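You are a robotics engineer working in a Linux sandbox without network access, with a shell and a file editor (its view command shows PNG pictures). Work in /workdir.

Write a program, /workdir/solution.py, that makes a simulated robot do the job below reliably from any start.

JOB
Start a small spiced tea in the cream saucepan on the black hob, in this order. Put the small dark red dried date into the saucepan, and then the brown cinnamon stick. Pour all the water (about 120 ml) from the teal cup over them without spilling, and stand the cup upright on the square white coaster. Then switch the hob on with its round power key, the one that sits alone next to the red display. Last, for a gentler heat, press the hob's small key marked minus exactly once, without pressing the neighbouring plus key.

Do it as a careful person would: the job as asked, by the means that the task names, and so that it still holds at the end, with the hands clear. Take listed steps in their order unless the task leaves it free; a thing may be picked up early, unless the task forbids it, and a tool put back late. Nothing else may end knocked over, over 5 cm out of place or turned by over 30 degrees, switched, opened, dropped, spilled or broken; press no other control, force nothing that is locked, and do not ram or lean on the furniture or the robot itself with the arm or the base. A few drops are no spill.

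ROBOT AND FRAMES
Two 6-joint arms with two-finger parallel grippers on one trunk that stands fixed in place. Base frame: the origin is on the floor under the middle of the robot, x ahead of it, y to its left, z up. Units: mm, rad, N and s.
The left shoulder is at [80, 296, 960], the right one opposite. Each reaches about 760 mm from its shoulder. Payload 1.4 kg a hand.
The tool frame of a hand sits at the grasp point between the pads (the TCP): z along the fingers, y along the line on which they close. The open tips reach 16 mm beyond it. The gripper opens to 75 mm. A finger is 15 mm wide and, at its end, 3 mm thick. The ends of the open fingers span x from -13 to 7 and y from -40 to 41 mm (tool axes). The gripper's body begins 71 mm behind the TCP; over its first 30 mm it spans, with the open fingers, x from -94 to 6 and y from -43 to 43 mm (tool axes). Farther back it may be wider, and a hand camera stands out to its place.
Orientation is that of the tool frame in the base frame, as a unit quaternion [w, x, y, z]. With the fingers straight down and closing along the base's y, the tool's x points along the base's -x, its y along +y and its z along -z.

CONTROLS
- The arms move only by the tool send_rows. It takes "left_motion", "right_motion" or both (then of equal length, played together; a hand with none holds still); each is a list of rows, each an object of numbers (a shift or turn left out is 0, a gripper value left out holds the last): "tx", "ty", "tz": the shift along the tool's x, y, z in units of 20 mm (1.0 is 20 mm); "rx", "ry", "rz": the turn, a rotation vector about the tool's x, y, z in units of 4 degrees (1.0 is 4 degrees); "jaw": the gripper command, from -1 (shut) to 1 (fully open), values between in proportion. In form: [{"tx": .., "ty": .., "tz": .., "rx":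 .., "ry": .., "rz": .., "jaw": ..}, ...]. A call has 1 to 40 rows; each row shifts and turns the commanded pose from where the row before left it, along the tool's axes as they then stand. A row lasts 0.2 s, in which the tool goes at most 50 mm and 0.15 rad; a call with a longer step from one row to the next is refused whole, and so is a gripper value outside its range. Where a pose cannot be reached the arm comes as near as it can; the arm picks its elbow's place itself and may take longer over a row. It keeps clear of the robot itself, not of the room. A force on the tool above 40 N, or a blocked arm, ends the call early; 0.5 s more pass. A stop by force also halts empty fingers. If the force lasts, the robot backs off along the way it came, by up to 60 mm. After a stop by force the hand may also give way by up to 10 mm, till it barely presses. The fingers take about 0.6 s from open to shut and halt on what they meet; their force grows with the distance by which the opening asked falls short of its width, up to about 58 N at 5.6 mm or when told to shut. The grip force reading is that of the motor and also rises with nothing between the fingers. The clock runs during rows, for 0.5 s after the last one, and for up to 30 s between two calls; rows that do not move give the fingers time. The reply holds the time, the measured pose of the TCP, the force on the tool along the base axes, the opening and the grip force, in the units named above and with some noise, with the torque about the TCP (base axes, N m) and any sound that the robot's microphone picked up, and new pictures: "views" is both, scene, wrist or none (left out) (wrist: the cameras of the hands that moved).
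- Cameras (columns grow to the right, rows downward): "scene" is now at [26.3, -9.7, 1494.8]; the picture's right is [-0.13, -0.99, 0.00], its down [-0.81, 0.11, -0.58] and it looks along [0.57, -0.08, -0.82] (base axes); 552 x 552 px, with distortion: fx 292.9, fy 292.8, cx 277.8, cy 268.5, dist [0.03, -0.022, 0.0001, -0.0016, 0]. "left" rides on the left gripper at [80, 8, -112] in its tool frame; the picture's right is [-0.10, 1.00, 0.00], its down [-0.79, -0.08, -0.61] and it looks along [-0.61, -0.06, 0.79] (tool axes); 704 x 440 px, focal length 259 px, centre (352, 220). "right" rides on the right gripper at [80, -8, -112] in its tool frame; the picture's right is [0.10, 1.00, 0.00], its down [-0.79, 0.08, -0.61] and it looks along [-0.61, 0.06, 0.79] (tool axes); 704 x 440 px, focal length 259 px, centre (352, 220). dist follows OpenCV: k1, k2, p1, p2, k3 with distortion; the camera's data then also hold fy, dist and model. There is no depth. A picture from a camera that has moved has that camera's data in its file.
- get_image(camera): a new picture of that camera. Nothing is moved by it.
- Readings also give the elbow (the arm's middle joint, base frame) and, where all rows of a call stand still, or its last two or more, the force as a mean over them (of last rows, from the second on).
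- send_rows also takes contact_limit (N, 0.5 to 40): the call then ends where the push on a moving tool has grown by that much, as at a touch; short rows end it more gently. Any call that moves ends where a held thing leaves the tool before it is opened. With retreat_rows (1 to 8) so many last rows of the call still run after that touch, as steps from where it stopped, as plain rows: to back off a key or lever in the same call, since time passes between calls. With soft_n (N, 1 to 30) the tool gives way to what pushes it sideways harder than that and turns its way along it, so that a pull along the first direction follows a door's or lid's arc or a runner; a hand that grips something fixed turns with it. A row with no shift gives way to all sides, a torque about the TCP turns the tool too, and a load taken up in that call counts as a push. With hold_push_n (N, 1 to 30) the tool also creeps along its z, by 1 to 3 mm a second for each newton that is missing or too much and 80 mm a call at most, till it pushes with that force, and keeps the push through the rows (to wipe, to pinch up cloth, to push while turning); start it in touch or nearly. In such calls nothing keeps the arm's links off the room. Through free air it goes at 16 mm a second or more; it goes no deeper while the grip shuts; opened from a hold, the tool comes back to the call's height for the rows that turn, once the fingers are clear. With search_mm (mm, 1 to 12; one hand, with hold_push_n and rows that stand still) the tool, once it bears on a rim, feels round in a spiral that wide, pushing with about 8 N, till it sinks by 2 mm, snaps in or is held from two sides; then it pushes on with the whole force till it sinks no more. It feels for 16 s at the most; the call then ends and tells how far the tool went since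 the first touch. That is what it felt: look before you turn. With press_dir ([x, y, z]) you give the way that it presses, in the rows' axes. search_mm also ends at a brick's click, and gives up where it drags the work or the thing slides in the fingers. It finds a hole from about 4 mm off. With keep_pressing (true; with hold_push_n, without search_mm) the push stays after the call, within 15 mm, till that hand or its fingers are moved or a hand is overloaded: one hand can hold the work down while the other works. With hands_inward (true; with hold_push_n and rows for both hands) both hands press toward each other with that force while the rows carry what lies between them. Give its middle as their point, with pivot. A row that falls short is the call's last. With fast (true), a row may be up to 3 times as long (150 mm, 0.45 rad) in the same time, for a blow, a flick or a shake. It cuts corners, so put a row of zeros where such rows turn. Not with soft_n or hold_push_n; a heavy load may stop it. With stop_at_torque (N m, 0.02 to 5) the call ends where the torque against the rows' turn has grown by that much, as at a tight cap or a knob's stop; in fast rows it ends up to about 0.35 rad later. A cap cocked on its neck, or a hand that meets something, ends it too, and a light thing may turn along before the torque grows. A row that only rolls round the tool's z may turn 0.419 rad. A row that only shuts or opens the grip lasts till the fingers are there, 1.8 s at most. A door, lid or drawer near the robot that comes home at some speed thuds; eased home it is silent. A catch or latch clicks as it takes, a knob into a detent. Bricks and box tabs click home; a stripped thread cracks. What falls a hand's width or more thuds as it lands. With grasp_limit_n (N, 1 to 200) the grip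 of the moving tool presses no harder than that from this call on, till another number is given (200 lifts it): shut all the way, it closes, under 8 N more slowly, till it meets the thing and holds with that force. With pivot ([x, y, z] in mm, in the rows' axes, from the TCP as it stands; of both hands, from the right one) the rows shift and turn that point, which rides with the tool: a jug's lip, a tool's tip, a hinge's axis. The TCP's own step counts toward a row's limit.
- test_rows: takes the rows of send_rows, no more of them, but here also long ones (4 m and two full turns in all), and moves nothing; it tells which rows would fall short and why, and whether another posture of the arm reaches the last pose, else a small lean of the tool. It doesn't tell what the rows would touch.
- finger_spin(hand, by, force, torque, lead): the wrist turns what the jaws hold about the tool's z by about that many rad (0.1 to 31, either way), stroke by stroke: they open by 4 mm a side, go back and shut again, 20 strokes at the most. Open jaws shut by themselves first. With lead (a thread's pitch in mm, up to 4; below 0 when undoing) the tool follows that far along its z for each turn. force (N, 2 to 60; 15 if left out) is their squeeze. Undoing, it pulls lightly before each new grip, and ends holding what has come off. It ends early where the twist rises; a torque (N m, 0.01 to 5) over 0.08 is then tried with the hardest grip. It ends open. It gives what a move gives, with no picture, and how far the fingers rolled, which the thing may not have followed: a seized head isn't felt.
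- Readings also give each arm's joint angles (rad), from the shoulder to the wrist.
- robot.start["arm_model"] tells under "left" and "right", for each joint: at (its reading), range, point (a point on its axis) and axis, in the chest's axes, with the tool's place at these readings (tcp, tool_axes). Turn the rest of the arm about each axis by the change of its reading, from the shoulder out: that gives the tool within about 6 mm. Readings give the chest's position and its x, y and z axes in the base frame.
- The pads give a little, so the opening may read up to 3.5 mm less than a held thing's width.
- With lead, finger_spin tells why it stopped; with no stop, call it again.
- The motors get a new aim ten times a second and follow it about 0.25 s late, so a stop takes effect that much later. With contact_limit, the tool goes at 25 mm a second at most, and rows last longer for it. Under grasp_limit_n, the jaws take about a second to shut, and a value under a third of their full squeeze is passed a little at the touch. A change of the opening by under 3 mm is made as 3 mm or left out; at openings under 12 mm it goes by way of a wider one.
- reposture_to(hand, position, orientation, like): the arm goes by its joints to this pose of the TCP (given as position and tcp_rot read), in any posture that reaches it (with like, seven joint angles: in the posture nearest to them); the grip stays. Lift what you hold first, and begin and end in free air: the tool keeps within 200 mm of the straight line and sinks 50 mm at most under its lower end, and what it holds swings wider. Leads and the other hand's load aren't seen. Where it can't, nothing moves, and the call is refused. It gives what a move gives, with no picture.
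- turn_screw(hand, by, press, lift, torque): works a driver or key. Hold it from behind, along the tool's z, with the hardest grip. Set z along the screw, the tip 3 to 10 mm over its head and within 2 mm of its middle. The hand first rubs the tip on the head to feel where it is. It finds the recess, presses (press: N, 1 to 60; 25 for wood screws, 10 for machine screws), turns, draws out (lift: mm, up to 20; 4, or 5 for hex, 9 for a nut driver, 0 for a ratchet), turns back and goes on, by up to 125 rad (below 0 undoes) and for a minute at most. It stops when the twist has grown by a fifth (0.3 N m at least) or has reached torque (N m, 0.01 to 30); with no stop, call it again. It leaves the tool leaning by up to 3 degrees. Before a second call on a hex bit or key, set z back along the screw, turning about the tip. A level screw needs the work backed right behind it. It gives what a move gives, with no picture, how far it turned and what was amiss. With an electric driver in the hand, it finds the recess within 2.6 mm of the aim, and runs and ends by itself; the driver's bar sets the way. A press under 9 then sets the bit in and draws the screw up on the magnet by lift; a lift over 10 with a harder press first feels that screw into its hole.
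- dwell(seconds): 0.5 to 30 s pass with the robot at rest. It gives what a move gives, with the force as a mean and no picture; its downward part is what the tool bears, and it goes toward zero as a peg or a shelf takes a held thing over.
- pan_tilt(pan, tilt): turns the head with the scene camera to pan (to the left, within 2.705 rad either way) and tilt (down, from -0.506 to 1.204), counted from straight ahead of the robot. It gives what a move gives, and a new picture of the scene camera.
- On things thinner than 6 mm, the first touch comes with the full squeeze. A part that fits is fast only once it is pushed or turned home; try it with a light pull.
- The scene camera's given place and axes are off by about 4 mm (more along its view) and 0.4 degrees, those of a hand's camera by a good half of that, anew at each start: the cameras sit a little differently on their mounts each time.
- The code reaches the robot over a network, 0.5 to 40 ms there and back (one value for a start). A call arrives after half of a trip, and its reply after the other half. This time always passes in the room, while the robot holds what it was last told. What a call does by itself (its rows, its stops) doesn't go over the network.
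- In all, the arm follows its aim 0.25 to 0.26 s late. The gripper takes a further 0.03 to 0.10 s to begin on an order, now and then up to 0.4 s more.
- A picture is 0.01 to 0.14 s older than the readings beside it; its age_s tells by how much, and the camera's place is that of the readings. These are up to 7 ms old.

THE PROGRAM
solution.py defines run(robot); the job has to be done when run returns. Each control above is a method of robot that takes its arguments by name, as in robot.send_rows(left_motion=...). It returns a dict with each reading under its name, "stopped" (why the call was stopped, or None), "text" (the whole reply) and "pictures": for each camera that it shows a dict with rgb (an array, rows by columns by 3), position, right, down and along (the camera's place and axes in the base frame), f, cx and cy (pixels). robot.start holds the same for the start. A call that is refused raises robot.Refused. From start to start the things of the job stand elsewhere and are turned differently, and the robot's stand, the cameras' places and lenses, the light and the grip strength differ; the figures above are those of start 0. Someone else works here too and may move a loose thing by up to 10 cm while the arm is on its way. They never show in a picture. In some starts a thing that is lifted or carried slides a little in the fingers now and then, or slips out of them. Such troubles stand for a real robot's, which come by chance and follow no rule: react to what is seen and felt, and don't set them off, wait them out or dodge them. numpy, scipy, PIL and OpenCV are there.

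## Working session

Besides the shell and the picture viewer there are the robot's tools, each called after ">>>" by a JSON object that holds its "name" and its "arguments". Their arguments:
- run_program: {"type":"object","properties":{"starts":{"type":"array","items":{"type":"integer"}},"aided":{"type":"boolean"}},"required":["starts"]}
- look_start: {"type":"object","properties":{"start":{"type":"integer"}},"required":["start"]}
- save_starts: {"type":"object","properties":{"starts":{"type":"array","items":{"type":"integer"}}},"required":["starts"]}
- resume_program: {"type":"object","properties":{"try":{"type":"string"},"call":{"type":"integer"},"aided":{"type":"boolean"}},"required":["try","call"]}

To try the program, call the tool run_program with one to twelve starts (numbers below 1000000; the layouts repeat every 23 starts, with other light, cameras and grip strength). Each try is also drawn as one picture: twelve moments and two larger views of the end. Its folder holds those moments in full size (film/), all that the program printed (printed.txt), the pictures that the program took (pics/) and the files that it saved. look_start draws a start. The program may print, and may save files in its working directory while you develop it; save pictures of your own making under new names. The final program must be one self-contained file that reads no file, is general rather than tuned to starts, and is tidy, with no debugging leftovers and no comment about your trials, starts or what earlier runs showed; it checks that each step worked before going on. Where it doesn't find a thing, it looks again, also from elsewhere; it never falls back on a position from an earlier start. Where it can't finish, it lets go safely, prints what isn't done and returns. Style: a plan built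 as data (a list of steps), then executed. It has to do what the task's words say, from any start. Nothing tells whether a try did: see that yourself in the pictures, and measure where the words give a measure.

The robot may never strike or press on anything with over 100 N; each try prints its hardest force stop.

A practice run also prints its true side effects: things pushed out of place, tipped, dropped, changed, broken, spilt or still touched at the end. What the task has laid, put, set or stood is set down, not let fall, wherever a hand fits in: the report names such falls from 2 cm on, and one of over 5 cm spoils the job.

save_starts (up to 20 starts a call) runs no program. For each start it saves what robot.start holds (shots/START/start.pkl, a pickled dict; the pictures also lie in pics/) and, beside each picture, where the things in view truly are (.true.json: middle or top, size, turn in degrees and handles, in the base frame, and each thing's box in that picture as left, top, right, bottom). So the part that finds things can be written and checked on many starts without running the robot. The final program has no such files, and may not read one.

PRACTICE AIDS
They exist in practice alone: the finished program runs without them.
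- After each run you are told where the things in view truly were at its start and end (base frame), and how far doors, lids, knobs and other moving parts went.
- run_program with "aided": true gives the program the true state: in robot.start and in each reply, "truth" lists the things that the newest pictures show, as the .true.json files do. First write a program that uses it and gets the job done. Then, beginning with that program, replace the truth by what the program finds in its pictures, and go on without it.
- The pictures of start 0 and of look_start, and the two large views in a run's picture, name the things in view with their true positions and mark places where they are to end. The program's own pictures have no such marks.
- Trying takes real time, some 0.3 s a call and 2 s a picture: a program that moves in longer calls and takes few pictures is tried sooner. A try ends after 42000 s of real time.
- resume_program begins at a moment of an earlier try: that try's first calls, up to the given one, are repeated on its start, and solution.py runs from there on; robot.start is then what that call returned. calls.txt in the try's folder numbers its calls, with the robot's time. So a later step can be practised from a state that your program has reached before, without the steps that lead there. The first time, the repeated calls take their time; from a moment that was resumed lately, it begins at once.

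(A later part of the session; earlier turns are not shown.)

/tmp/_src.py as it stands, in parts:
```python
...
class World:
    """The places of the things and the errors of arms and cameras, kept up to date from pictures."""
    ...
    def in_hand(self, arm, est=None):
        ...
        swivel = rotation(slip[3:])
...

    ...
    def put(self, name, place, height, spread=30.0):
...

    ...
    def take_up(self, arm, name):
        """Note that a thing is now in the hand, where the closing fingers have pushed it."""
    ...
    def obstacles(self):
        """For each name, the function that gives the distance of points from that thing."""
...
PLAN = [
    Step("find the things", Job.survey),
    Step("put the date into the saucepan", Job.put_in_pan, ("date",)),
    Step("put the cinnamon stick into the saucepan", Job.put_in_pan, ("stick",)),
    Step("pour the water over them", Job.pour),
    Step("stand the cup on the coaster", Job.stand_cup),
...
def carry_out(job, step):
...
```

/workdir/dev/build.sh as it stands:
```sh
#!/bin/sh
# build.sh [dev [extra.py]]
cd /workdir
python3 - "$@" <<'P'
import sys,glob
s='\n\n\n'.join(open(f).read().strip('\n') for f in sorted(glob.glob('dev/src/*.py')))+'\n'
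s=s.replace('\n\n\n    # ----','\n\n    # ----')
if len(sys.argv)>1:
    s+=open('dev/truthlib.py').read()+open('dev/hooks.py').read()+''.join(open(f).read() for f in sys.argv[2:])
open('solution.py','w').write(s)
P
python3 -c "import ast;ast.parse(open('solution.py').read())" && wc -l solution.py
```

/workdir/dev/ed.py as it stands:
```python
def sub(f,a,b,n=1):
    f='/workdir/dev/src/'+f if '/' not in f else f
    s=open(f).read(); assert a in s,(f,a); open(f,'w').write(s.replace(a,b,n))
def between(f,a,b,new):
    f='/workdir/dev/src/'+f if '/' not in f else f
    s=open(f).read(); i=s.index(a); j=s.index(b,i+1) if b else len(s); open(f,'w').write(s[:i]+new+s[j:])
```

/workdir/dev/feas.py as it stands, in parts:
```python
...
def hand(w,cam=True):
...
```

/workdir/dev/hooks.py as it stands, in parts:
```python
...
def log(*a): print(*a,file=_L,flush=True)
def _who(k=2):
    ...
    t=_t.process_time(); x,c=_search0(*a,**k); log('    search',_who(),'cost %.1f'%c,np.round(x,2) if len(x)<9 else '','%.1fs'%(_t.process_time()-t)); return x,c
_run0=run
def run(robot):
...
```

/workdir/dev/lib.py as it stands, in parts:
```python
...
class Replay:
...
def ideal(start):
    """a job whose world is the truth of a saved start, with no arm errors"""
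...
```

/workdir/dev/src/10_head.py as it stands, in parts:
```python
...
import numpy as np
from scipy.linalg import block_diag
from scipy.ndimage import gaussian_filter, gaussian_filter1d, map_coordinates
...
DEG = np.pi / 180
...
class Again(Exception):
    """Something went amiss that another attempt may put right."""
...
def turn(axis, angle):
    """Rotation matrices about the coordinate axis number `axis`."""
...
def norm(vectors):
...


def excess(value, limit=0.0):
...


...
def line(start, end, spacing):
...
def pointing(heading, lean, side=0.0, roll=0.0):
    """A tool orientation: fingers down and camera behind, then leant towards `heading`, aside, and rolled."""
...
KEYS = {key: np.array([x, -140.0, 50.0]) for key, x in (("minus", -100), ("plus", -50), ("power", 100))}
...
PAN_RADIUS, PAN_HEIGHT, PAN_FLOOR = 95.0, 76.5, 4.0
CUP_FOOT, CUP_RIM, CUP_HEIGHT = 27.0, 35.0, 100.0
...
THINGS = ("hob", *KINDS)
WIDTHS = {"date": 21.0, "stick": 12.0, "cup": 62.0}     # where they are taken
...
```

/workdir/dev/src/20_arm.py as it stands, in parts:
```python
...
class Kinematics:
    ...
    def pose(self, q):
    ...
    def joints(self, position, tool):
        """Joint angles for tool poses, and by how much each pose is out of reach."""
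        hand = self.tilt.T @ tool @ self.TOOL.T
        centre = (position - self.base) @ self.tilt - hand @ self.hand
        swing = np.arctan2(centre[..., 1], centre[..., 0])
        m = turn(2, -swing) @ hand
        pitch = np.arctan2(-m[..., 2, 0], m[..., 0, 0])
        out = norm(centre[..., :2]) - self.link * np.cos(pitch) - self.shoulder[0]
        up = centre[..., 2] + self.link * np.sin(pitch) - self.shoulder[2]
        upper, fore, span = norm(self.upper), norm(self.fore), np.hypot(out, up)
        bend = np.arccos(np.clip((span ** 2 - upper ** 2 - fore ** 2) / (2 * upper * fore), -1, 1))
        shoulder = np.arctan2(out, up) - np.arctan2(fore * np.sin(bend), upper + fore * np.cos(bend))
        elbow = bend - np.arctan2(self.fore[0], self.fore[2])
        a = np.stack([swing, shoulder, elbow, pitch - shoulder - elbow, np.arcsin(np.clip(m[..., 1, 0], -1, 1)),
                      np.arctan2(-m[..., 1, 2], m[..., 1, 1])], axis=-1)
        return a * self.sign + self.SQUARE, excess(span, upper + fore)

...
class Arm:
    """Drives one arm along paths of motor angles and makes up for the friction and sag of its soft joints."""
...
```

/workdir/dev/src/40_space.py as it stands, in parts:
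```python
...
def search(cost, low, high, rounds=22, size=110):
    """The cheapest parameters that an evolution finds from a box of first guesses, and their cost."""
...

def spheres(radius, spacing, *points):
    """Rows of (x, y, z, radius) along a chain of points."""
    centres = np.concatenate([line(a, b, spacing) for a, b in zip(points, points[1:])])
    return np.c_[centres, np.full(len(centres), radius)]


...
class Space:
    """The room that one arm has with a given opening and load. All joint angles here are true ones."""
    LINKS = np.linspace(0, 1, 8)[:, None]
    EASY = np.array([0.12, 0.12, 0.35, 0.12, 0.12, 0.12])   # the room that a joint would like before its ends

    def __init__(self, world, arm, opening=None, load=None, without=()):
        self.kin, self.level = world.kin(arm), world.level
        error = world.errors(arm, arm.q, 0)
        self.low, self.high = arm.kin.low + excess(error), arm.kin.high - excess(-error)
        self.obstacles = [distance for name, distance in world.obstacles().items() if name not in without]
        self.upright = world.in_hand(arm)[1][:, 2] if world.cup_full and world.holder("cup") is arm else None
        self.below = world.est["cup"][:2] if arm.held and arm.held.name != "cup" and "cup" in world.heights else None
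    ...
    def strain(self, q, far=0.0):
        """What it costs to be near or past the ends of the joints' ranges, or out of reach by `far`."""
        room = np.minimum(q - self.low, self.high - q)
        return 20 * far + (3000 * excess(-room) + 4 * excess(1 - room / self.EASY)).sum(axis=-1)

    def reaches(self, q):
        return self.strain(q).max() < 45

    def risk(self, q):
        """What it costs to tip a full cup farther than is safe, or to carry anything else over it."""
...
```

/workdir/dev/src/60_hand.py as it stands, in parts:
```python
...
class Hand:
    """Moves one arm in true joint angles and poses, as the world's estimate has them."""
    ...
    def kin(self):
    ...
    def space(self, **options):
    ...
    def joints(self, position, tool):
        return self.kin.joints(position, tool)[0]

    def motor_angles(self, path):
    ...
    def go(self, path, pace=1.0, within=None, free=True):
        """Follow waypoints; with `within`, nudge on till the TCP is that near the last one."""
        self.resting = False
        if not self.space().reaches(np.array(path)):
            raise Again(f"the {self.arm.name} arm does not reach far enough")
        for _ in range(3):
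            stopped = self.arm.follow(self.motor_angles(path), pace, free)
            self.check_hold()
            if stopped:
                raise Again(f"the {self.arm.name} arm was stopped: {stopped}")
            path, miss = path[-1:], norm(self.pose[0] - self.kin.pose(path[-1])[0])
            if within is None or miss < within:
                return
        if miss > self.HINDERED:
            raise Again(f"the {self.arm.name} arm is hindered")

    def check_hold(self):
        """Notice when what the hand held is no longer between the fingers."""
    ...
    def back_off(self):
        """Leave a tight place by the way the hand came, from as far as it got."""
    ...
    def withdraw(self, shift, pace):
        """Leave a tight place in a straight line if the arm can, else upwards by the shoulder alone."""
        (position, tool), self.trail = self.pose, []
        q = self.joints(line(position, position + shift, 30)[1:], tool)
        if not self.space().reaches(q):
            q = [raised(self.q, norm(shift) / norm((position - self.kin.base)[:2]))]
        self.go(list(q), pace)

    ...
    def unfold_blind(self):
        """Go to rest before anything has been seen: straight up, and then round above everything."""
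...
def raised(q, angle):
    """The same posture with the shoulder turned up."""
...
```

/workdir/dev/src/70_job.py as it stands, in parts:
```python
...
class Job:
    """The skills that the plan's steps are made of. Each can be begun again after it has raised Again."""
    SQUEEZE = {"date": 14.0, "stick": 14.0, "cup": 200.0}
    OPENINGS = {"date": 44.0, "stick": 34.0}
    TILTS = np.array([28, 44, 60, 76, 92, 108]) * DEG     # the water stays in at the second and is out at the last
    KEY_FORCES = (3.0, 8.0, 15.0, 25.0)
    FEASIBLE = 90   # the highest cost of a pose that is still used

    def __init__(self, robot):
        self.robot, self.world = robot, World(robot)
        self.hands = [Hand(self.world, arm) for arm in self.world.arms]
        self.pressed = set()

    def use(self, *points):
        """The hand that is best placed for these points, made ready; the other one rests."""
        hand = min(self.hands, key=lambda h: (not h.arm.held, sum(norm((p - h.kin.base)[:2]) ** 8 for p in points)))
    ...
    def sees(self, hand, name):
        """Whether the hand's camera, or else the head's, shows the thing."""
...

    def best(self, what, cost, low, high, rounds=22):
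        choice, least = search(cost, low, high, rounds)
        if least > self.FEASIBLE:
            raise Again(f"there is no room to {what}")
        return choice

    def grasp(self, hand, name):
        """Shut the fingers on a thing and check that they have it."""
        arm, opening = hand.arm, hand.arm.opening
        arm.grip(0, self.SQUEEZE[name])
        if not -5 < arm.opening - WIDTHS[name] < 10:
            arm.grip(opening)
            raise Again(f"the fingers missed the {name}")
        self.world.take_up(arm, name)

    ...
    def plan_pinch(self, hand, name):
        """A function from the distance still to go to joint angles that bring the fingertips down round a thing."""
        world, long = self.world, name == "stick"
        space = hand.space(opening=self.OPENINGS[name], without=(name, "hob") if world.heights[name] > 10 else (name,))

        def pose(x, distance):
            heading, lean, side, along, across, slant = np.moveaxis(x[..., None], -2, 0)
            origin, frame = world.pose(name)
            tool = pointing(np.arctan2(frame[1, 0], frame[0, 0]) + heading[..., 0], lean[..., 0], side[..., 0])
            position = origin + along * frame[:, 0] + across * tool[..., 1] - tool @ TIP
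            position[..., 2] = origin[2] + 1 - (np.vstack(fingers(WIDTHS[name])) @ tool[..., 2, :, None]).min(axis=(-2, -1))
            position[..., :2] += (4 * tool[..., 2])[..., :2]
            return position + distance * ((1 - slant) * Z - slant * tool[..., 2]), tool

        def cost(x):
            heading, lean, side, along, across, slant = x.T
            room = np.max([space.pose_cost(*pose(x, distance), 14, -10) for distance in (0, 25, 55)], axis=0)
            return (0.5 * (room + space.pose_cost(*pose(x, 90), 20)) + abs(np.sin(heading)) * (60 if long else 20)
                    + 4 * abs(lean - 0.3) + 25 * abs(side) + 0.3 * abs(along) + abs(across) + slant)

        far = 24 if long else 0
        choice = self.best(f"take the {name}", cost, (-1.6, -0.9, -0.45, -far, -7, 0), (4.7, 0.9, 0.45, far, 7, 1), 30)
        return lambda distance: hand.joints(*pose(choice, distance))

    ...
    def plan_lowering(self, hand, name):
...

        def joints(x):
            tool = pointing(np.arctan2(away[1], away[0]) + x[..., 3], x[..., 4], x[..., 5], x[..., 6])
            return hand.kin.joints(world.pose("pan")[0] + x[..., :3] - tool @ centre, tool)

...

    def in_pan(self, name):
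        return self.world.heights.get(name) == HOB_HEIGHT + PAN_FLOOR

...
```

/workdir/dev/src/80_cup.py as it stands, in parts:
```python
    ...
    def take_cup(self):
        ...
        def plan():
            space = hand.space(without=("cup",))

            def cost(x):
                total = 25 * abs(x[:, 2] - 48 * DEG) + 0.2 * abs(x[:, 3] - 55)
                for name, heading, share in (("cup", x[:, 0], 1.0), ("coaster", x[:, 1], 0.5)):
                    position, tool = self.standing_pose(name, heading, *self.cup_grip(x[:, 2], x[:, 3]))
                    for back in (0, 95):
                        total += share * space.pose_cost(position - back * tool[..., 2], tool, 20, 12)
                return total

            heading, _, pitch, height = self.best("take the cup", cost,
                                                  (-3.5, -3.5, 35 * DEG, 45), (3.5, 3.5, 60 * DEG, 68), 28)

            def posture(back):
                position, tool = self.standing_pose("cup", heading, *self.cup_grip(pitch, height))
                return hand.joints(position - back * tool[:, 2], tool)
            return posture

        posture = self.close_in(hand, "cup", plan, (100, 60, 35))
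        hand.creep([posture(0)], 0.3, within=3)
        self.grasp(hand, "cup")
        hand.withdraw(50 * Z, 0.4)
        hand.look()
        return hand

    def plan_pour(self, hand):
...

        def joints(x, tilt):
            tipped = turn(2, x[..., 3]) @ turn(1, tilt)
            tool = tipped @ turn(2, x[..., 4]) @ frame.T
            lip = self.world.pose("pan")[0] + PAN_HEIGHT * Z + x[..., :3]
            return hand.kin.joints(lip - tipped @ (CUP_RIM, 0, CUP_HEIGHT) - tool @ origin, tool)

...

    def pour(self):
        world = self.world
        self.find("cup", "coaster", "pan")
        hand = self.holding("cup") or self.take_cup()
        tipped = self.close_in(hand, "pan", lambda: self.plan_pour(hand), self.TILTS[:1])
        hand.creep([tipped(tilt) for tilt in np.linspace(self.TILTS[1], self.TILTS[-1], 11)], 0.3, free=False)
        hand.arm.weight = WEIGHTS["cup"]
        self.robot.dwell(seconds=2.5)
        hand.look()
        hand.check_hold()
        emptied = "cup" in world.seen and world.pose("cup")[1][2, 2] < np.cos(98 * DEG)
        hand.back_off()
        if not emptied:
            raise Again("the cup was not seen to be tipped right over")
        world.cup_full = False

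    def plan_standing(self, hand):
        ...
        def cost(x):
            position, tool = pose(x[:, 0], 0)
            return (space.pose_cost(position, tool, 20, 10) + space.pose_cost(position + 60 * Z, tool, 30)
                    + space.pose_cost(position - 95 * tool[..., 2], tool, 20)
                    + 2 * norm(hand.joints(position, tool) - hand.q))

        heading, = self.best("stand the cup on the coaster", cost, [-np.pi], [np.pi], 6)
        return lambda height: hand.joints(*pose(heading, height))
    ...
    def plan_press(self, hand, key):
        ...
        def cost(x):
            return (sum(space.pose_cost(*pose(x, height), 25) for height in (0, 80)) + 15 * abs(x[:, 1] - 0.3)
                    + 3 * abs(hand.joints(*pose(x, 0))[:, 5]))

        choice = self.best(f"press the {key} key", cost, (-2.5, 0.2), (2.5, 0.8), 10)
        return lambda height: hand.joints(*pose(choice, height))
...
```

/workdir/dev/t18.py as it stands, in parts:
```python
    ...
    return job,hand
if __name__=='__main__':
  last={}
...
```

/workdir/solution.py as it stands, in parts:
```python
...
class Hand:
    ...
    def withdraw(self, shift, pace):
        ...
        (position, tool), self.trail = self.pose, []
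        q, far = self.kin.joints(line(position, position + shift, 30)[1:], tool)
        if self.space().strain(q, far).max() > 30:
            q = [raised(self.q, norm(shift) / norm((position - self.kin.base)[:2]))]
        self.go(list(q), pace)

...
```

```bash
cd /workdir/dev; python3 - <<'E'
from ed import *
between('20_arm.py','        upper, fore, span = norm','        a = np.stack','''        upper, fore, crook = norm(self.upper), norm(self.fore), np.arctan2(self.fore[0], self.fore[2])
        span, least = np.hypot(out, up), self.low[2] + 0.02 - np.pi / 2 + crook
        bend = np.arccos(np.clip((span ** 2 - upper ** 2 - fore ** 2) / (2 * upper * fore), -1, np.cos(least)))
        shoulder = np.arctan2(out, up) - np.arctan2(fore * np.sin(bend), upper + fore * np.cos(bend))
        elbow = bend - crook
''')
sub('20_arm.py','excess(span, upper + fore)','excess(span, abs(upper + fore * np.exp(1j * least)))')
sub('40_space.py','np.array([0.12, 0.12, 0.35, 0.12, 0.12, 0.12])','np.array([0.15, 0.15, 0.35, 0.15, 0.15, 0.15])')
sub('40_space.py','4 * excess(1 - room / self.EASY))','10 * excess(1 - room / self.EASY) ** 2)')
sub('40_space.py','''    def reaches(self, q):
        return self.strain(q).max() < 45

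''','')
sub('60_hand.py','''        if not self.space().reaches(np.array(path)):
            raise Again(f"the {self.arm.name} arm does not reach far enough")
''','')
sub('60_hand.py','''        q = self.joints(line(position, position + shift, 30)[1:], tool)
        if not self.space().reaches(q):
''','''        q, far = self.kin.joints(line(position, position + shift, 30)[1:], tool)
        if self.space().strain(q, far).max() > 45:
''')
sub('60_hand.py','''        return self.kin.joints(position, tool)[0]
''','''        """The joint angles for a pose that was planned, if it still is in reach."""
        q, far = self.kin.joints(position, tool)
        if self.space().strain(q, far) > 100:
            raise Again(f"the {self.arm.name} arm does not reach far enough")
        return q
''')
between('70_job.py','    def best(self','    def grasp','')
sub('70_job.py','''    FEASIBLE = 90   # the highest cost of a pose that is still used
''','')
sub('70_job.py','''        choice = self.best(f"take the {name}", cost, (-1.6, -0.9, -0.45, -far, -7, 0), (4.7, 0.9, 0.45, far, 7, 1), 30)''',
'''        choice = usable(search(cost, (-1.6, -0.9, -0.45, -far, -7, 0), (4.7, 0.9, 0.45, far, 7, 1), 30))''')
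between('70_job.py','        def joints(x):','    def in_pan','''        def pose(x):
            tool = pointing(np.arctan2(away[1], away[0]) + x[..., 3], x[..., 4], x[..., 5], x[..., 6])
            return world.pose("pan")[0] + x[..., :3] - tool @ centre, tool

        def cost(x):
            q, far = hand.kin.joints(*pose(x))
            return (sum(space.cost(raised(q, angle), far, 9) for angle in (0, 0.04, 0.09))
                    + 0.5 * x[:, 2] + 2 * excess(norm(x[:, :2]), 65) + 0.03 * norm(x[:, :2]))

        choice = usable(search(cost, (-70, -70, 12, -0.6, 0, -0.4, -0.5), (70, 70, 48, 0.6, 1.3, 0.4, 0.5), 34))
        return lambda height: raised(hand.joints(*pose(choice)), height / norm(away[:2]))

''')
between('80_cup.py','            heading, _, pitch, height = self.best','            def posture','''            heading, _, pitch, height = usable(search(cost, (-3.5, -3.5, 35 * DEG, 45), (3.5, 3.5, 60 * DEG, 68), 28))

''')
between('80_cup.py','        def joints(x, tilt):','    def pour','''        def pose(x, tilt):
            tipped = turn(2, x[..., 3]) @ turn(1, tilt)
            tool = tipped @ turn(2, x[..., 4]) @ frame.T
            lip = self.world.pose("pan")[0] + PAN_HEIGHT * Z + x[..., :3]
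            return lip - tipped @ (CUP_RIM, 0, CUP_HEIGHT) - tool @ origin, tool

        def rate(x, tilt):
            q, far = hand.kin.joints(*pose(x, tilt))
            total = space.cost(q, far, 20) + 400 * excess(abs(q[:, 5] - now[5]), 1.6)
            if tilt == self.TILTS[0]:
                return q, total + 3 * norm(q - now) ** 2
            lands = norm(x[:, :2] + 20 * turn(2, x[:, 3])[:, :2, 0])
            return q, total + 0.04 * (lands + x[:, 2]) + excess(np.maximum(lands, norm(x[:, :2])), 55)

        chain = usable(search_chain(rate, self.TILTS, (-150, -150, 0, -4, -1.7), (100, 100, 130, 4, 1.7)))
        chain[:, 3] = np.unwrap(chain[:, 3])
        return lambda tilt: hand.joints(*pose(interp1d(self.TILTS, chain, axis=0)(tilt), tilt))

''')
sub('10_head.py','from scipy.linalg','from scipy.interpolate import interp1d\nfrom scipy.linalg')
between('80_cup.py','        hand.look()\n        hand.check_hold()','        world.cup_full = False','''        tool = hand.pose[1]
        hand.back_off()
        if not self.sees(hand, "cup") or (tool @ world.in_hand(hand.arm)[1])[2, 2] > np.cos(98 * DEG):
            raise Again("the cup may not have been tipped right over")
''')
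sub('80_cup.py','''                    + 2 * norm(hand.joints(position, tool) - hand.q))

        heading, = self.best("stand the cup on the coaster", cost, [-np.pi], [np.pi], 6)''','''                    + 5 * norm(hand.kin.joints(position, tool)[0] - hand.q))

        heading, = usable(search(cost, [-np.pi], [np.pi], 6))''')
sub('80_cup.py','''abs(hand.joints(*pose(x, 0))[:, 5]))

        choice = self.best(f"press the {key} key", cost, (-2.5, 0.2), (2.5, 0.8), 10)''','''abs(hand.kin.joints(*pose(x, 0))[0][:, 5]))

        choice = usable(search(cost, (-2.5, 0.2), (2.5, 0.8), 10))''')
sub('40_space.py','def spheres(','''def usable(found):
    """The parameters that a search has found, unless they cost too much."""
    parameters, cost = found
    if cost > 100:
        raise Again("there is no room for the hand")
    return parameters


def spheres(''')
sub('/workdir/dev/hooks.py',"_run0=run","""_sc0=search_chain
def search_chain(*a,**k):
    t=_t.process_time(); x,c=_sc0(*a,**k); log('    chain',_who(),'cost %.1f'%c,np.round(x[[0,2,-1]],1).tolist(),'%.1fs'%(_t.process_time()-t)); return x,c
_run0=run""")
E
cat > t20.py <<'E'
"""plan-only run of the whole job on ideal worlds; optional random moves"""
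from lib import *
import lib
np.set_printoptions(suppress=True,linewidth=170,precision=2)
LOG=[]; s0=lib.search; c0=lib.search_chain
def who():
    f=sys._getframe(2); return f.f_code.co_name
def s1(*a):
    r=s0(*a); LOG.append('%s %.0f'%(who().replace('plan_',''),r[1])); return r
def c1(*a):
    r=c0(*a); LOG.append('pour %.0f'%r[1]); return r
lib.search=s1; lib.search_chain=c1
def follow(a,path,pace,free): a.q=a.goal=a.aim=np.array(path[-1])
Arm.follow=follow
def grip(a,o,force=200):
    a.opening=o
Arm.grip=grip
Arm.send=lambda a,*r,**k:None
class V:
    def digit(s): return np.zeros((73,73),np.float32)
def look(w,arm=None): w.seen=set(THINGS)|set(KEYS); return V()
World.look=look
def grasp(job,hand,name): hand.arm.opening=WIDTHS[name]; job.world.take_up(hand.arm,name); 
Job.grasp=grasp
Hand.tap=lambda h,*a:{'text':'click'}
Replay.dwell=lambda *a,**k:None; Replay.pan_tilt=lambda *a,**k:None
def shake(job,rng,name):
    w=job.world
    for _ in range(200):
        a=rng.uniform(0,6.3); p=w.pose(name)[0]+rng.uniform(40,100)*np.array([np.cos(a),np.sin(a),0])
        r={'date':20,'stick':42,'cup':45,'coaster':66}[name]; o,F=w.pose('hob'); h=(p-o)@F
        if h[1]<-205+r or min(f(*(p+5*Z)) for n,f in w.obstacles().items() if n not in(name,'robot'))<r: continue
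        if name!='coaster' and norm(p-w.pose('coaster')[0])<r+55: continue
        w.put(name,np.r_[p[:2],w.est[name][2]],0.0); return '%s>%s'%(name,h[:2].round())
if __name__=='__main__':
  name=sys.argv[1]; rng=np.random.default_rng(int(time.time()*1000))
  for s in map(int,sys.argv[2:]):
    job=ideal(s); LOG.clear(); t=time.time(); tag=shake(job,rng,name) if name!='-' else ''
    for h in job.hands: h.calibrated=True
    try:
        for st in PLAN:
            if st.skill is Job.survey:
                for h in job.hands: h.unfold_blind()
            elif name in('cup','coaster') and st.skill in(Job.put_in_pan,Job.press):
                if st.skill is Job.put_in_pan: job.world.put(st.arguments[0],job.world.est['pan'],52.0)
            else: carry_out(job,st)
    except Failed as e: print('FAILED',e)
    print(s,tag,'%.0fs'%(time.time()-t),', '.join(LOG))
E
(python3 t20.py - 0 1 2 3 4 5 6 7 8 9 10 11 > /tmp/a.txt 2>&1 &  python3 t20.py - 12 13 14 15 16 17 18 19 20 21 22 > /tmp/b.txt 2>&1; wait); cat /tmp/a.txt /tmp/b.txt
```

```text
0  24s pinch 10, route 8, lowering 10, route 7, lowering 10, look_at 4, pinch 0, lowering 14, route 3, lowering 14, look_at 5, route 3, plan 0, route 3, pour 13, route 5, standing 8, route 4, route 11, press 4, press 0
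1  24s pinch 0, route 8, lowering 11, route 3, lowering 11, look_at 4, pinch 0, route 2, lowering 13, route 3, lowering 14, look_at 6, plan 5, route 5, pour 14, route 3, standing 8, route 5, route 10, press 4, press 0
2  28s pinch 0, route 9, lowering 18, route 3, lowering 16, look_at 5, pinch 1, route 4, lowering 17, route 3, lowering 19, route 1, look_at 5, plan 0, route 2, pour 14, route 5, standing 6, route 4, route 11, route 12, press 5, press 0
3  27s pinch 31, route 10, route 11, lowering 11, route 5, lowering 11, look_at 4, pinch 0, lowering 14, route 4, lowering 13, look_at 5, plan 1, route 5, pour 13, route 4, route 4, standing 11, route 4, route 11, press 4, press 0
4  26s pinch 0, route 9, route 10, lowering 15, route 4, lowering 15, route 1, look_at 5, pinch 0, lowering 16, route 4, lowering 15, look_at 4, plan 0, route 2, pour 16, route 3, standing 7, route 4, route 11, press 5, press 0
5  23s pinch 15, route 8, lowering 9, route 5, lowering 10, look_at 5, pinch 0, lowering 15, route 3, lowering 17, look_at 6, route 3, plan 0, route 3, pour 14, route 5, standing 7, route 4, route 10, press 6, press 1
6  25s pinch 3, route 9, lowering 12, route 3, lowering 12, look_at 4, pinch 0, route 3, lowering 16, route 3, lowering 14, look_at 4, plan 1, route 3, pour 13, route 2, standing 10, route 3, route 11, route 12, press 4, press 0
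7  25s pinch 0, route 8, lowering 11, route 3, lowering 11, look_at 4, pinch 0, lowering 13, route 4, lowering 13, look_at 4, route 2, plan 0, route 2, pour 12, route 5, route 6, standing 4, route 4, route 10, press 4, press 1
8  26s pinch 0, route 7, lowering 11, route 5, lowering 11, look_at 4, pinch 2, lowering 14, route 4, lowering 12, look_at 4, route 3, plan 0, route 3, pour 12, route 3, standing 6, route 4, route 4, route 10, press 2, press 0
9  23s pinch 7, route 8, lowering 9, route 3, lowering 9, look_at 4, pinch 0, lowering 15, route 4, lowering 15, look_at 4, plan 11, route 3, pour 13, route 5, route 6, standing 4, route 3, route 11, press 4, press 0
10  23s pinch 0, route 8, lowering 11, route 3, lowering 11, look_at 5, pinch 7, route 3, lowering 13, route 4, lowering 14, look_at 5, route 3, plan 0, route 2, pour 13, route 6, standing 5, route 3, route 11, press 4, press 0
11  31s pinch 3, route 10, lowering 17, route 3, lowering 15, route 2, look_at 5, route 9, route 10, pinch 0, lowering 19, route 3, lowering 15, route 2, look_at 6, route 4, plan 0, route 10, route 11, pour 15, route 5, standing 6, route 4, route 11, press 5, press 0
12  24s pinch 0, route 8, lowering 11, route 3, lowering 11, look_at 5, pinch 3, route 5, lowering 15, route 4, lowering 12, look_at 5, plan 0, route 6, pour 13, route 4, standing 7, route 5, route 10, press 4, press 0
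13  27s pinch 0, route 9, lowering 11, route 3, lowering 11, look_at 5, pinch 0, route 3, lowering 14, route 3, lowering 16, look_at 4, plan 0, route 2, pour 12, route 5, route 5, standing 7, route 4, route 10, press 4, press 0
14  25s pinch 0, route 9, route 10, lowering 12, route 3, lowering 12, look_at 5, pinch 0, lowering 14, route 4, lowering 15, look_at 5, plan 0, route 5, pour 13, route 3, standing 6, route 4, route 10, press 4, press 0
15  26s pinch 1, route 8, lowering 11, route 4, lowering 11, look_at 5, pinch 2, route 4, lowering 19, route 4, lowering 16, look_at 6, route 3, plan 0, route 2, pour 13, route 3, standing 7, route 4, route 10, press 6, press 1
16  23s pinch 3, route 9, lowering 21, route 3, lowering 22, look_at 5, pinch 0, route 3, lowering 22, route 3, lowering 22, look_at 9, plan 0, route 5, pour 23, route 2, standing 5, route 3, route 11, press 7, press 2
17  25s pinch 20, route 9, lowering 9, route 7, lowering 9, look_at 3, pinch 3, route 4, lowering 13, route 4, lowering 12, look_at 2, plan 0, route 7, pour 11, standing 21, route 7, press 1, route 7, press 3, route 5
18  21s pinch 1, route 8, lowering 11, route 5, lowering 11, look_at 5, pinch 1, lowering 17, route 3, lowering 14, look_at 4, plan 0, route 2, pour 15, route 4, standing 6, route 4, route 11, press 4, press 0
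19  21s pinch 0, route 8, lowering 12, route 3, lowering 11, look_at 5, pinch 5, lowering 16, route 5, lowering 13, look_at 4, route 2, plan 0, route 3, pour 13, route 4, standing 5, route 3, route 11, press 6, press 1
20  21s pinch 2, route 8, lowering 11, route 5, lowering 11, look_at 5, pinch 0, lowering 14, route 4, lowering 14, look_at 4, plan 0, route 2, pour 13, route 4, standing 7, route 4, route 10, press 6, press 1
21  22s pinch 2, route 7, lowering 10, route 6, lowering 10, look_at 4, pinch 4, lowering 13, route 4, lowering 12, look_at 4, plan 0, route 2, pour 12, route 5, standing 6, route 4, route 11, press 4, press 1
22  22s pinch 1, route 8, lowering 11, route 4, lowering 11, look_at 4, route 3, pinch 1, lowering 13, route 4, lowering 17, look_at 4, plan 0, route 2, pour 13, route 3, standing 10, route 4, route 10, press 4, press 0
```

```bash
cd /workdir/dev; (python3 t20.py cup $(seq 0 22) > /tmp/a.txt 2>&1 &  python3 t20.py coaster $(seq 0 22) > /tmp/b.txt 2>&1; wait); cat /tmp/a.txt /tmp/b.txt | sed 's/route/r/g' | cut -c1-150
```

```text
0 cup>[-263.  -28.] 13s plan 0, r 10, r 11, pour 13, r 4, standing 8, r 4, r 11
1 cup>[-271.   -4.] 10s plan 3, r 9, pour 14, r 4, standing 11, r 3, r 10
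2 cup>[-193.   15.] 10s plan 46, r 10, pour 14, r 3, standing 5, r 3, r 11
3 cup>[-246.   68.] 12s plan 1, r 10, r 10, pour 12, r 4, standing 11, r 4, r 11
4 cup>[-297.   -2.] 9s plan 0, r 10, pour 16, r 2, standing 6, r 3, r 11
5 cup>[-336.    9.] 10s plan 0, r 9, pour 14, r 2, standing 6, r 4, r 10
6 cup>[-329.   72.] 13s plan 1, r 9, pour 13, r 4, standing 10, r 4, r 11, r 11
7 cup>[-323.  100.] 11s plan 0, r 9, pour 13, r 7, standing 3, r 3, r 10
8 cup>[-337.  124.] 13s plan 32, r 9, pour 13, r 9, r 9, standing 6, r 4, r 9
Trying again to pour the water over them: there is no room for the hand.
Trying again to pour the water over them: there is no room for the hand.
Trying again to pour the water over them: there is no room for the hand.
Trying again to pour the water over them: there is no room for the hand.
Trying again to pour the water over them: there is no room for the hand.
Trying again to pour the water over them: there is no room for the hand.
FAILED it went amiss too often
9 cup>[-195.   33.] 4s plan 103, plan 103, plan 103, plan 103, plan 103, plan 103
10 cup>[-243.   17.] 13s plan 0, r 10, r 10, pour 12, r 3, standing 5, r 3, r 11
11 cup>[-332.   69.] 10s plan 0, r 10, pour 16, r 2, standing 6, r 3, r 11
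12 cup>[-213.    9.] 15s plan 2, r 10, r 10, pour 12, r 7, r 5, standing 7, r 4, r 10
13 cup>[-286.   88.] 12s plan 0, r 9, r 10, pour 13, r 4, standing 7, r 5, r 10
14 cup>[-241.  -16.] 12s plan 0, r 10, r 10, pour 13, r 4, standing 6, r 4, r 10
15 cup>[-305.   27.] 10s plan 0, r 9, pour 14, r 3, standing 7, r 4, r 10
16 cup>[-198.  -13.] 10s plan 5, r 9, pour 24, r 3, standing 17, r 6, r 11
17 cup>[-316.   53.] 12s plan 57, r 7, pour 14, r 4, standing 6, r 6, r 11
18 cup>[-298.   24.] 11s plan 0, r 9, pour 13, r 4, standing 6, r 3, r 11
19 cup>[-280.   -1.] 10s plan 0, r 10, pour 14, r 3, standing 4, r 3, r 11
20 cup>[-346.   39.] 10s plan 0, r 9, pour 14, r 2, standing 7, r 4, r 10
21 cup>[-320.  105.] 13s plan 0, r 8, pour 12, r 6, r 6, standing 5, r 4, r 11
22 cup>[-231.  121.] 10s plan 7, r 10, pour 12, r 3, standing 9, r 4, r 10
0 coaster>[-455. -123.] 11s plan 0, r 9, pour 13, r 3, standing 15, r 4, r 10
1 coaster>[-465.  -97.] 10s plan 0, r 9, pour 13, r 2, standing 8, r 4, r 10
2 coaster>[-398.  -98.] 12s plan 0, r 10, pour 15, r 5, r 6, standing 7, r 4, r 11
3 coaster>[-366. -100.] 14s plan 0, r 10, r 10, pour 13, r 5, standing 6, r 4, r 10, r 11
4 coaster>[-479.  -97.] 12s plan 0, r 10, r 10, pour 15, r 3, standing 8, r 4, r 10
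5 coaster>[-417. -106.] 10s plan 0, r 9, pour 13, r 4, standing 7, r 4, r 10
6 coaster>[-341. -102.] 10s plan 0, r 10, pour 13, r 4, standing 6, r 3, r 11
7 coaster>[-348.  -11.] 11s plan 0, r 10, pour 12, r 8, standing 4, r 3, r 9
8 coaster>[-405. -117.] 11s plan 0, r 9, pour 13, r 2, standing 10, r 4, r 10
9 coaster>[-347.    3.] 13s plan 11, r 9, pour 12, r 5, r 19, standing 5, r 3, r 10
10 coaster>[-347. -124.] 11s plan 0, r 9, pour 13, r 3, standing 6, r 4, r 11
11 coaster>[-317. -122.] 12s plan 0, r 10, pour 15, r 4, standing 5, r 3, r 11, r 12
12 coaster>[-520.  -86.] 10s plan 0, r 9, pour 13, r 4, standing 35, r 7, r 9
13 coaster>[-384. -122.] 10s plan 0, r 10, pour 12, r 5, standing 7, r 4, r 10
14 coaster>[-348.  -10.] 10s plan 0, r 10, pour 13, r 3, standing 5, r 3, r 10
15 coaster>[-428.  -80.] 10s plan 0, r 9, pour 13, r 3, standing 6, r 4, r 10
16 coaster>[-380. -102.] 10s plan 0, r 10, pour 23, r 2, standing 6, r 3, r 10
17 coaster>[-457. -139.] 8s plan 0, r 11, pour 10, standing 15, r 6
18 coaster>[-418.  -96.] 12s plan 0, r 9, r 10, pour 13, r 2, standing 7, r 4, r 10
19 coaster>[-334. -101.] 10s plan 0, r 9, pour 13, r 3, standing 6, r 4, r 11
20 coaster>[-472. -115.] 15s plan 0, r 9, r 10, pour 13, r 5, r 7, standing 8, r 5, r 10
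21 coaster>[-384.  -58.] 10s plan 0, r 9, pour 12, r 5, standing 6, r 4, r 9
22 coaster>[-391.  -95.] 10s plan 0, r 10, pour 13, r 3, standing 7, r 4, r 10
```

```bash
cd /workdir/dev; sed -i 's/if cost > 100:/if cost > 150:/' src/40_space.py; python3 - <<'E'
from ed import *
sub('/workdir/dev/t20.py',"            else: carry_out(job,st)","""            elif name in('date','stick') and st.skill is not Job.put_in_pan: pass
            else: carry_out(job,st)""")
E
(python3 t20.py date $(seq 0 22) > /tmp/a.txt 2>&1 &  python3 t20.py stick $(seq 0 22) > /tmp/b.txt 2>&1; wait); cat /tmp/a.txt /tmp/b.txt | sed -E 's/route [0-9]+,?//g; s/look_at [0-9]+,?//g; s/ +/ /g; s/lowering/l/g' | cut -c1-150
```

```text
0 date>[-300. -62.] 13s pinch 2, l 11, l 11, pinch 0, l 15, l 14, 
1 date>[-172. -51.] 14s pinch 20, l 9, l 9, pinch 0, l 13, l 13, 
2 date>[-259. 9.] 15s pinch 6, l 19, l 15, pinch 1, l 19, l 18, 
3 date>[-205. 32.] 10s pinch 50, l 10, l 10, pinch 1, l 13, l 14, 
4 date>[-185. -124.] 10s pinch 8, l 16, l 17, pinch 0, l 15, l 17, 
5 date>[-206. -121.] 12s pinch 0, l 12, l 12, pinch 0, l 15, l 16, 
6 date>[-187. -155.] 10s pinch 1, l 11, l 11, pinch 0, l 14, l 14, 
7 date>[-280. -171.] 8s pinch 14, l 10, l 10, pinch 0, l 13, l 12, 
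8 date>[-206. -121.] 12s pinch 0, l 11, l 11, pinch 1, l 13, l 13, 
9 date>[-175. -75.] 11s pinch 14, l 10, l 11, pinch 1, l 12, l 15, 
10 date>[-228. -103.] 13s pinch 0, l 12, l 11, pinch 7, l 13, l 13, 
11 date>[-300. 85.] 17s pinch 41, l 20, l 11, pinch 0, l 15, l 17, 
12 date>[-202. -158.] 13s pinch 0, l 11, l 11, pinch 3, l 13, l 12, 
13 date>[-280. -40.] 13s pinch 5, l 10, l 10, pinch 0, l 14, l 15, 
14 date>[-266. -56.] 13s pinch 1, l 12, l 12, pinch 0, l 14, l 14, 
15 date>[-199. -113.] 17s pinch 0, l 14, l 12, pinch 1, l 16, l 16, 
16 date>[-278. -96.] 19s pinch 8, l 21, l 19, pinch 0, l 20, l 21, 
17 date>[-233. -95.] 12s pinch 15, l 9, l 9, pinch 3, l 13, l 12, 
18 date>[-275. -101.] 11s pinch 7, l 11, l 11, pinch 0, l 15, l 13, 
19 date>[-165. -62.] 10s pinch 18, l 10, l 11, pinch 4, l 11, l 11, 
20 date>[-232. -36.] 11s pinch 0, l 12, l 12, pinch 0, l 15, l 15, 
21 date>[-182. -15.] 13s pinch 5, l 10, l 10, pinch 5, l 14, l 13, 
22 date>[-191. -104.] 13s pinch 1, l 11, l 11, pinch 0, l 13, l 17, 
0 stick>[-274. -78.] 11s pinch 10, l 10, l 10, pinch 1, l 14, l 14, 
1 stick>[-272. -162.] 11s pinch 0, l 11, l 11, pinch 0, l 14, l 14, 
2 stick>[-272. -46.] 17s pinch 0, l 15, l 15, pinch 0, l 17, l 19, 
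3 stick>[-206. -109.] 12s pinch 34, l 11, l 11, pinch 0, l 16, l 15, 
4 stick>[-283. -88.] 14s pinch 0, l 15, l 15, pinch 0, l 17, l 21, 
5 stick>[-225. -102.] 12s pinch 17, l 9, l 11, pinch 0, l 14, l 17, 
6 stick>[-256. -66.] 11s pinch 0, l 12, l 12, pinch 1, l 13, l 15, 
7 stick>[-308. -136.] 10s pinch 0, l 11, l 11, pinch 0, l 14, l 13, 
8 stick>[-236. -102.] 14s pinch 0, l 11, l 11, pinch 0, l 12, l 12, 
9 stick>[-217. -154.] 13s pinch 7, l 10, l 9, pinch 0, l 16, l 15, 
10 stick>[-198. -14.] 13s pinch 0, l 11, l 11, pinch 1, l 15, l 15, 
11 stick>[-216. -96.] 13s pinch 2, l 15, l 22, pinch 0, l 17, l 19, 
12 stick>[-195. -151.] 13s pinch 0, l 12, l 11, pinch 1, l 12, l 13, 
13 stick>[-194. 17.] 13s pinch 0, l 11, l 11, pinch 9, l 11, l 12, 
14 stick>[-301. -130.] 13s pinch 0, l 12, l 12, pinch 0, l 14, l 13, 
15 stick>[-255. -162.] 11s pinch 1, l 13, l 11, pinch 0, l 17, l 16, 
16 stick>[-190. -154.] 14s pinch 1, l 20, l 20, pinch 1, l 24, l 20, 
17 stick>[-299. -132.] 13s pinch 12, l 8, l 8, pinch 9, l 12, l 12, 
18 stick>[-266. -145.] 11s pinch 1, l 11, l 11, pinch 1, l 14, l 14, 
19 None 13s pinch 0, l 13, l 12, pinch 4, l 12, l 14, 
20 stick>[-336. -58.] 13s pinch 2, l 11, l 11, pinch 2, l 20, l 20, 
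21 stick>[-192. -157.] 13s pinch 2, l 10, l 11, pinch 0, l 13, l 13, 
22 stick>[-264. -99.] 12s pinch 1, l 11, l 11, pinch 0, l 16, l 14, 
```

```bash
cd /workdir; dev/build.sh dev
```

```text
1837 solution.py
```

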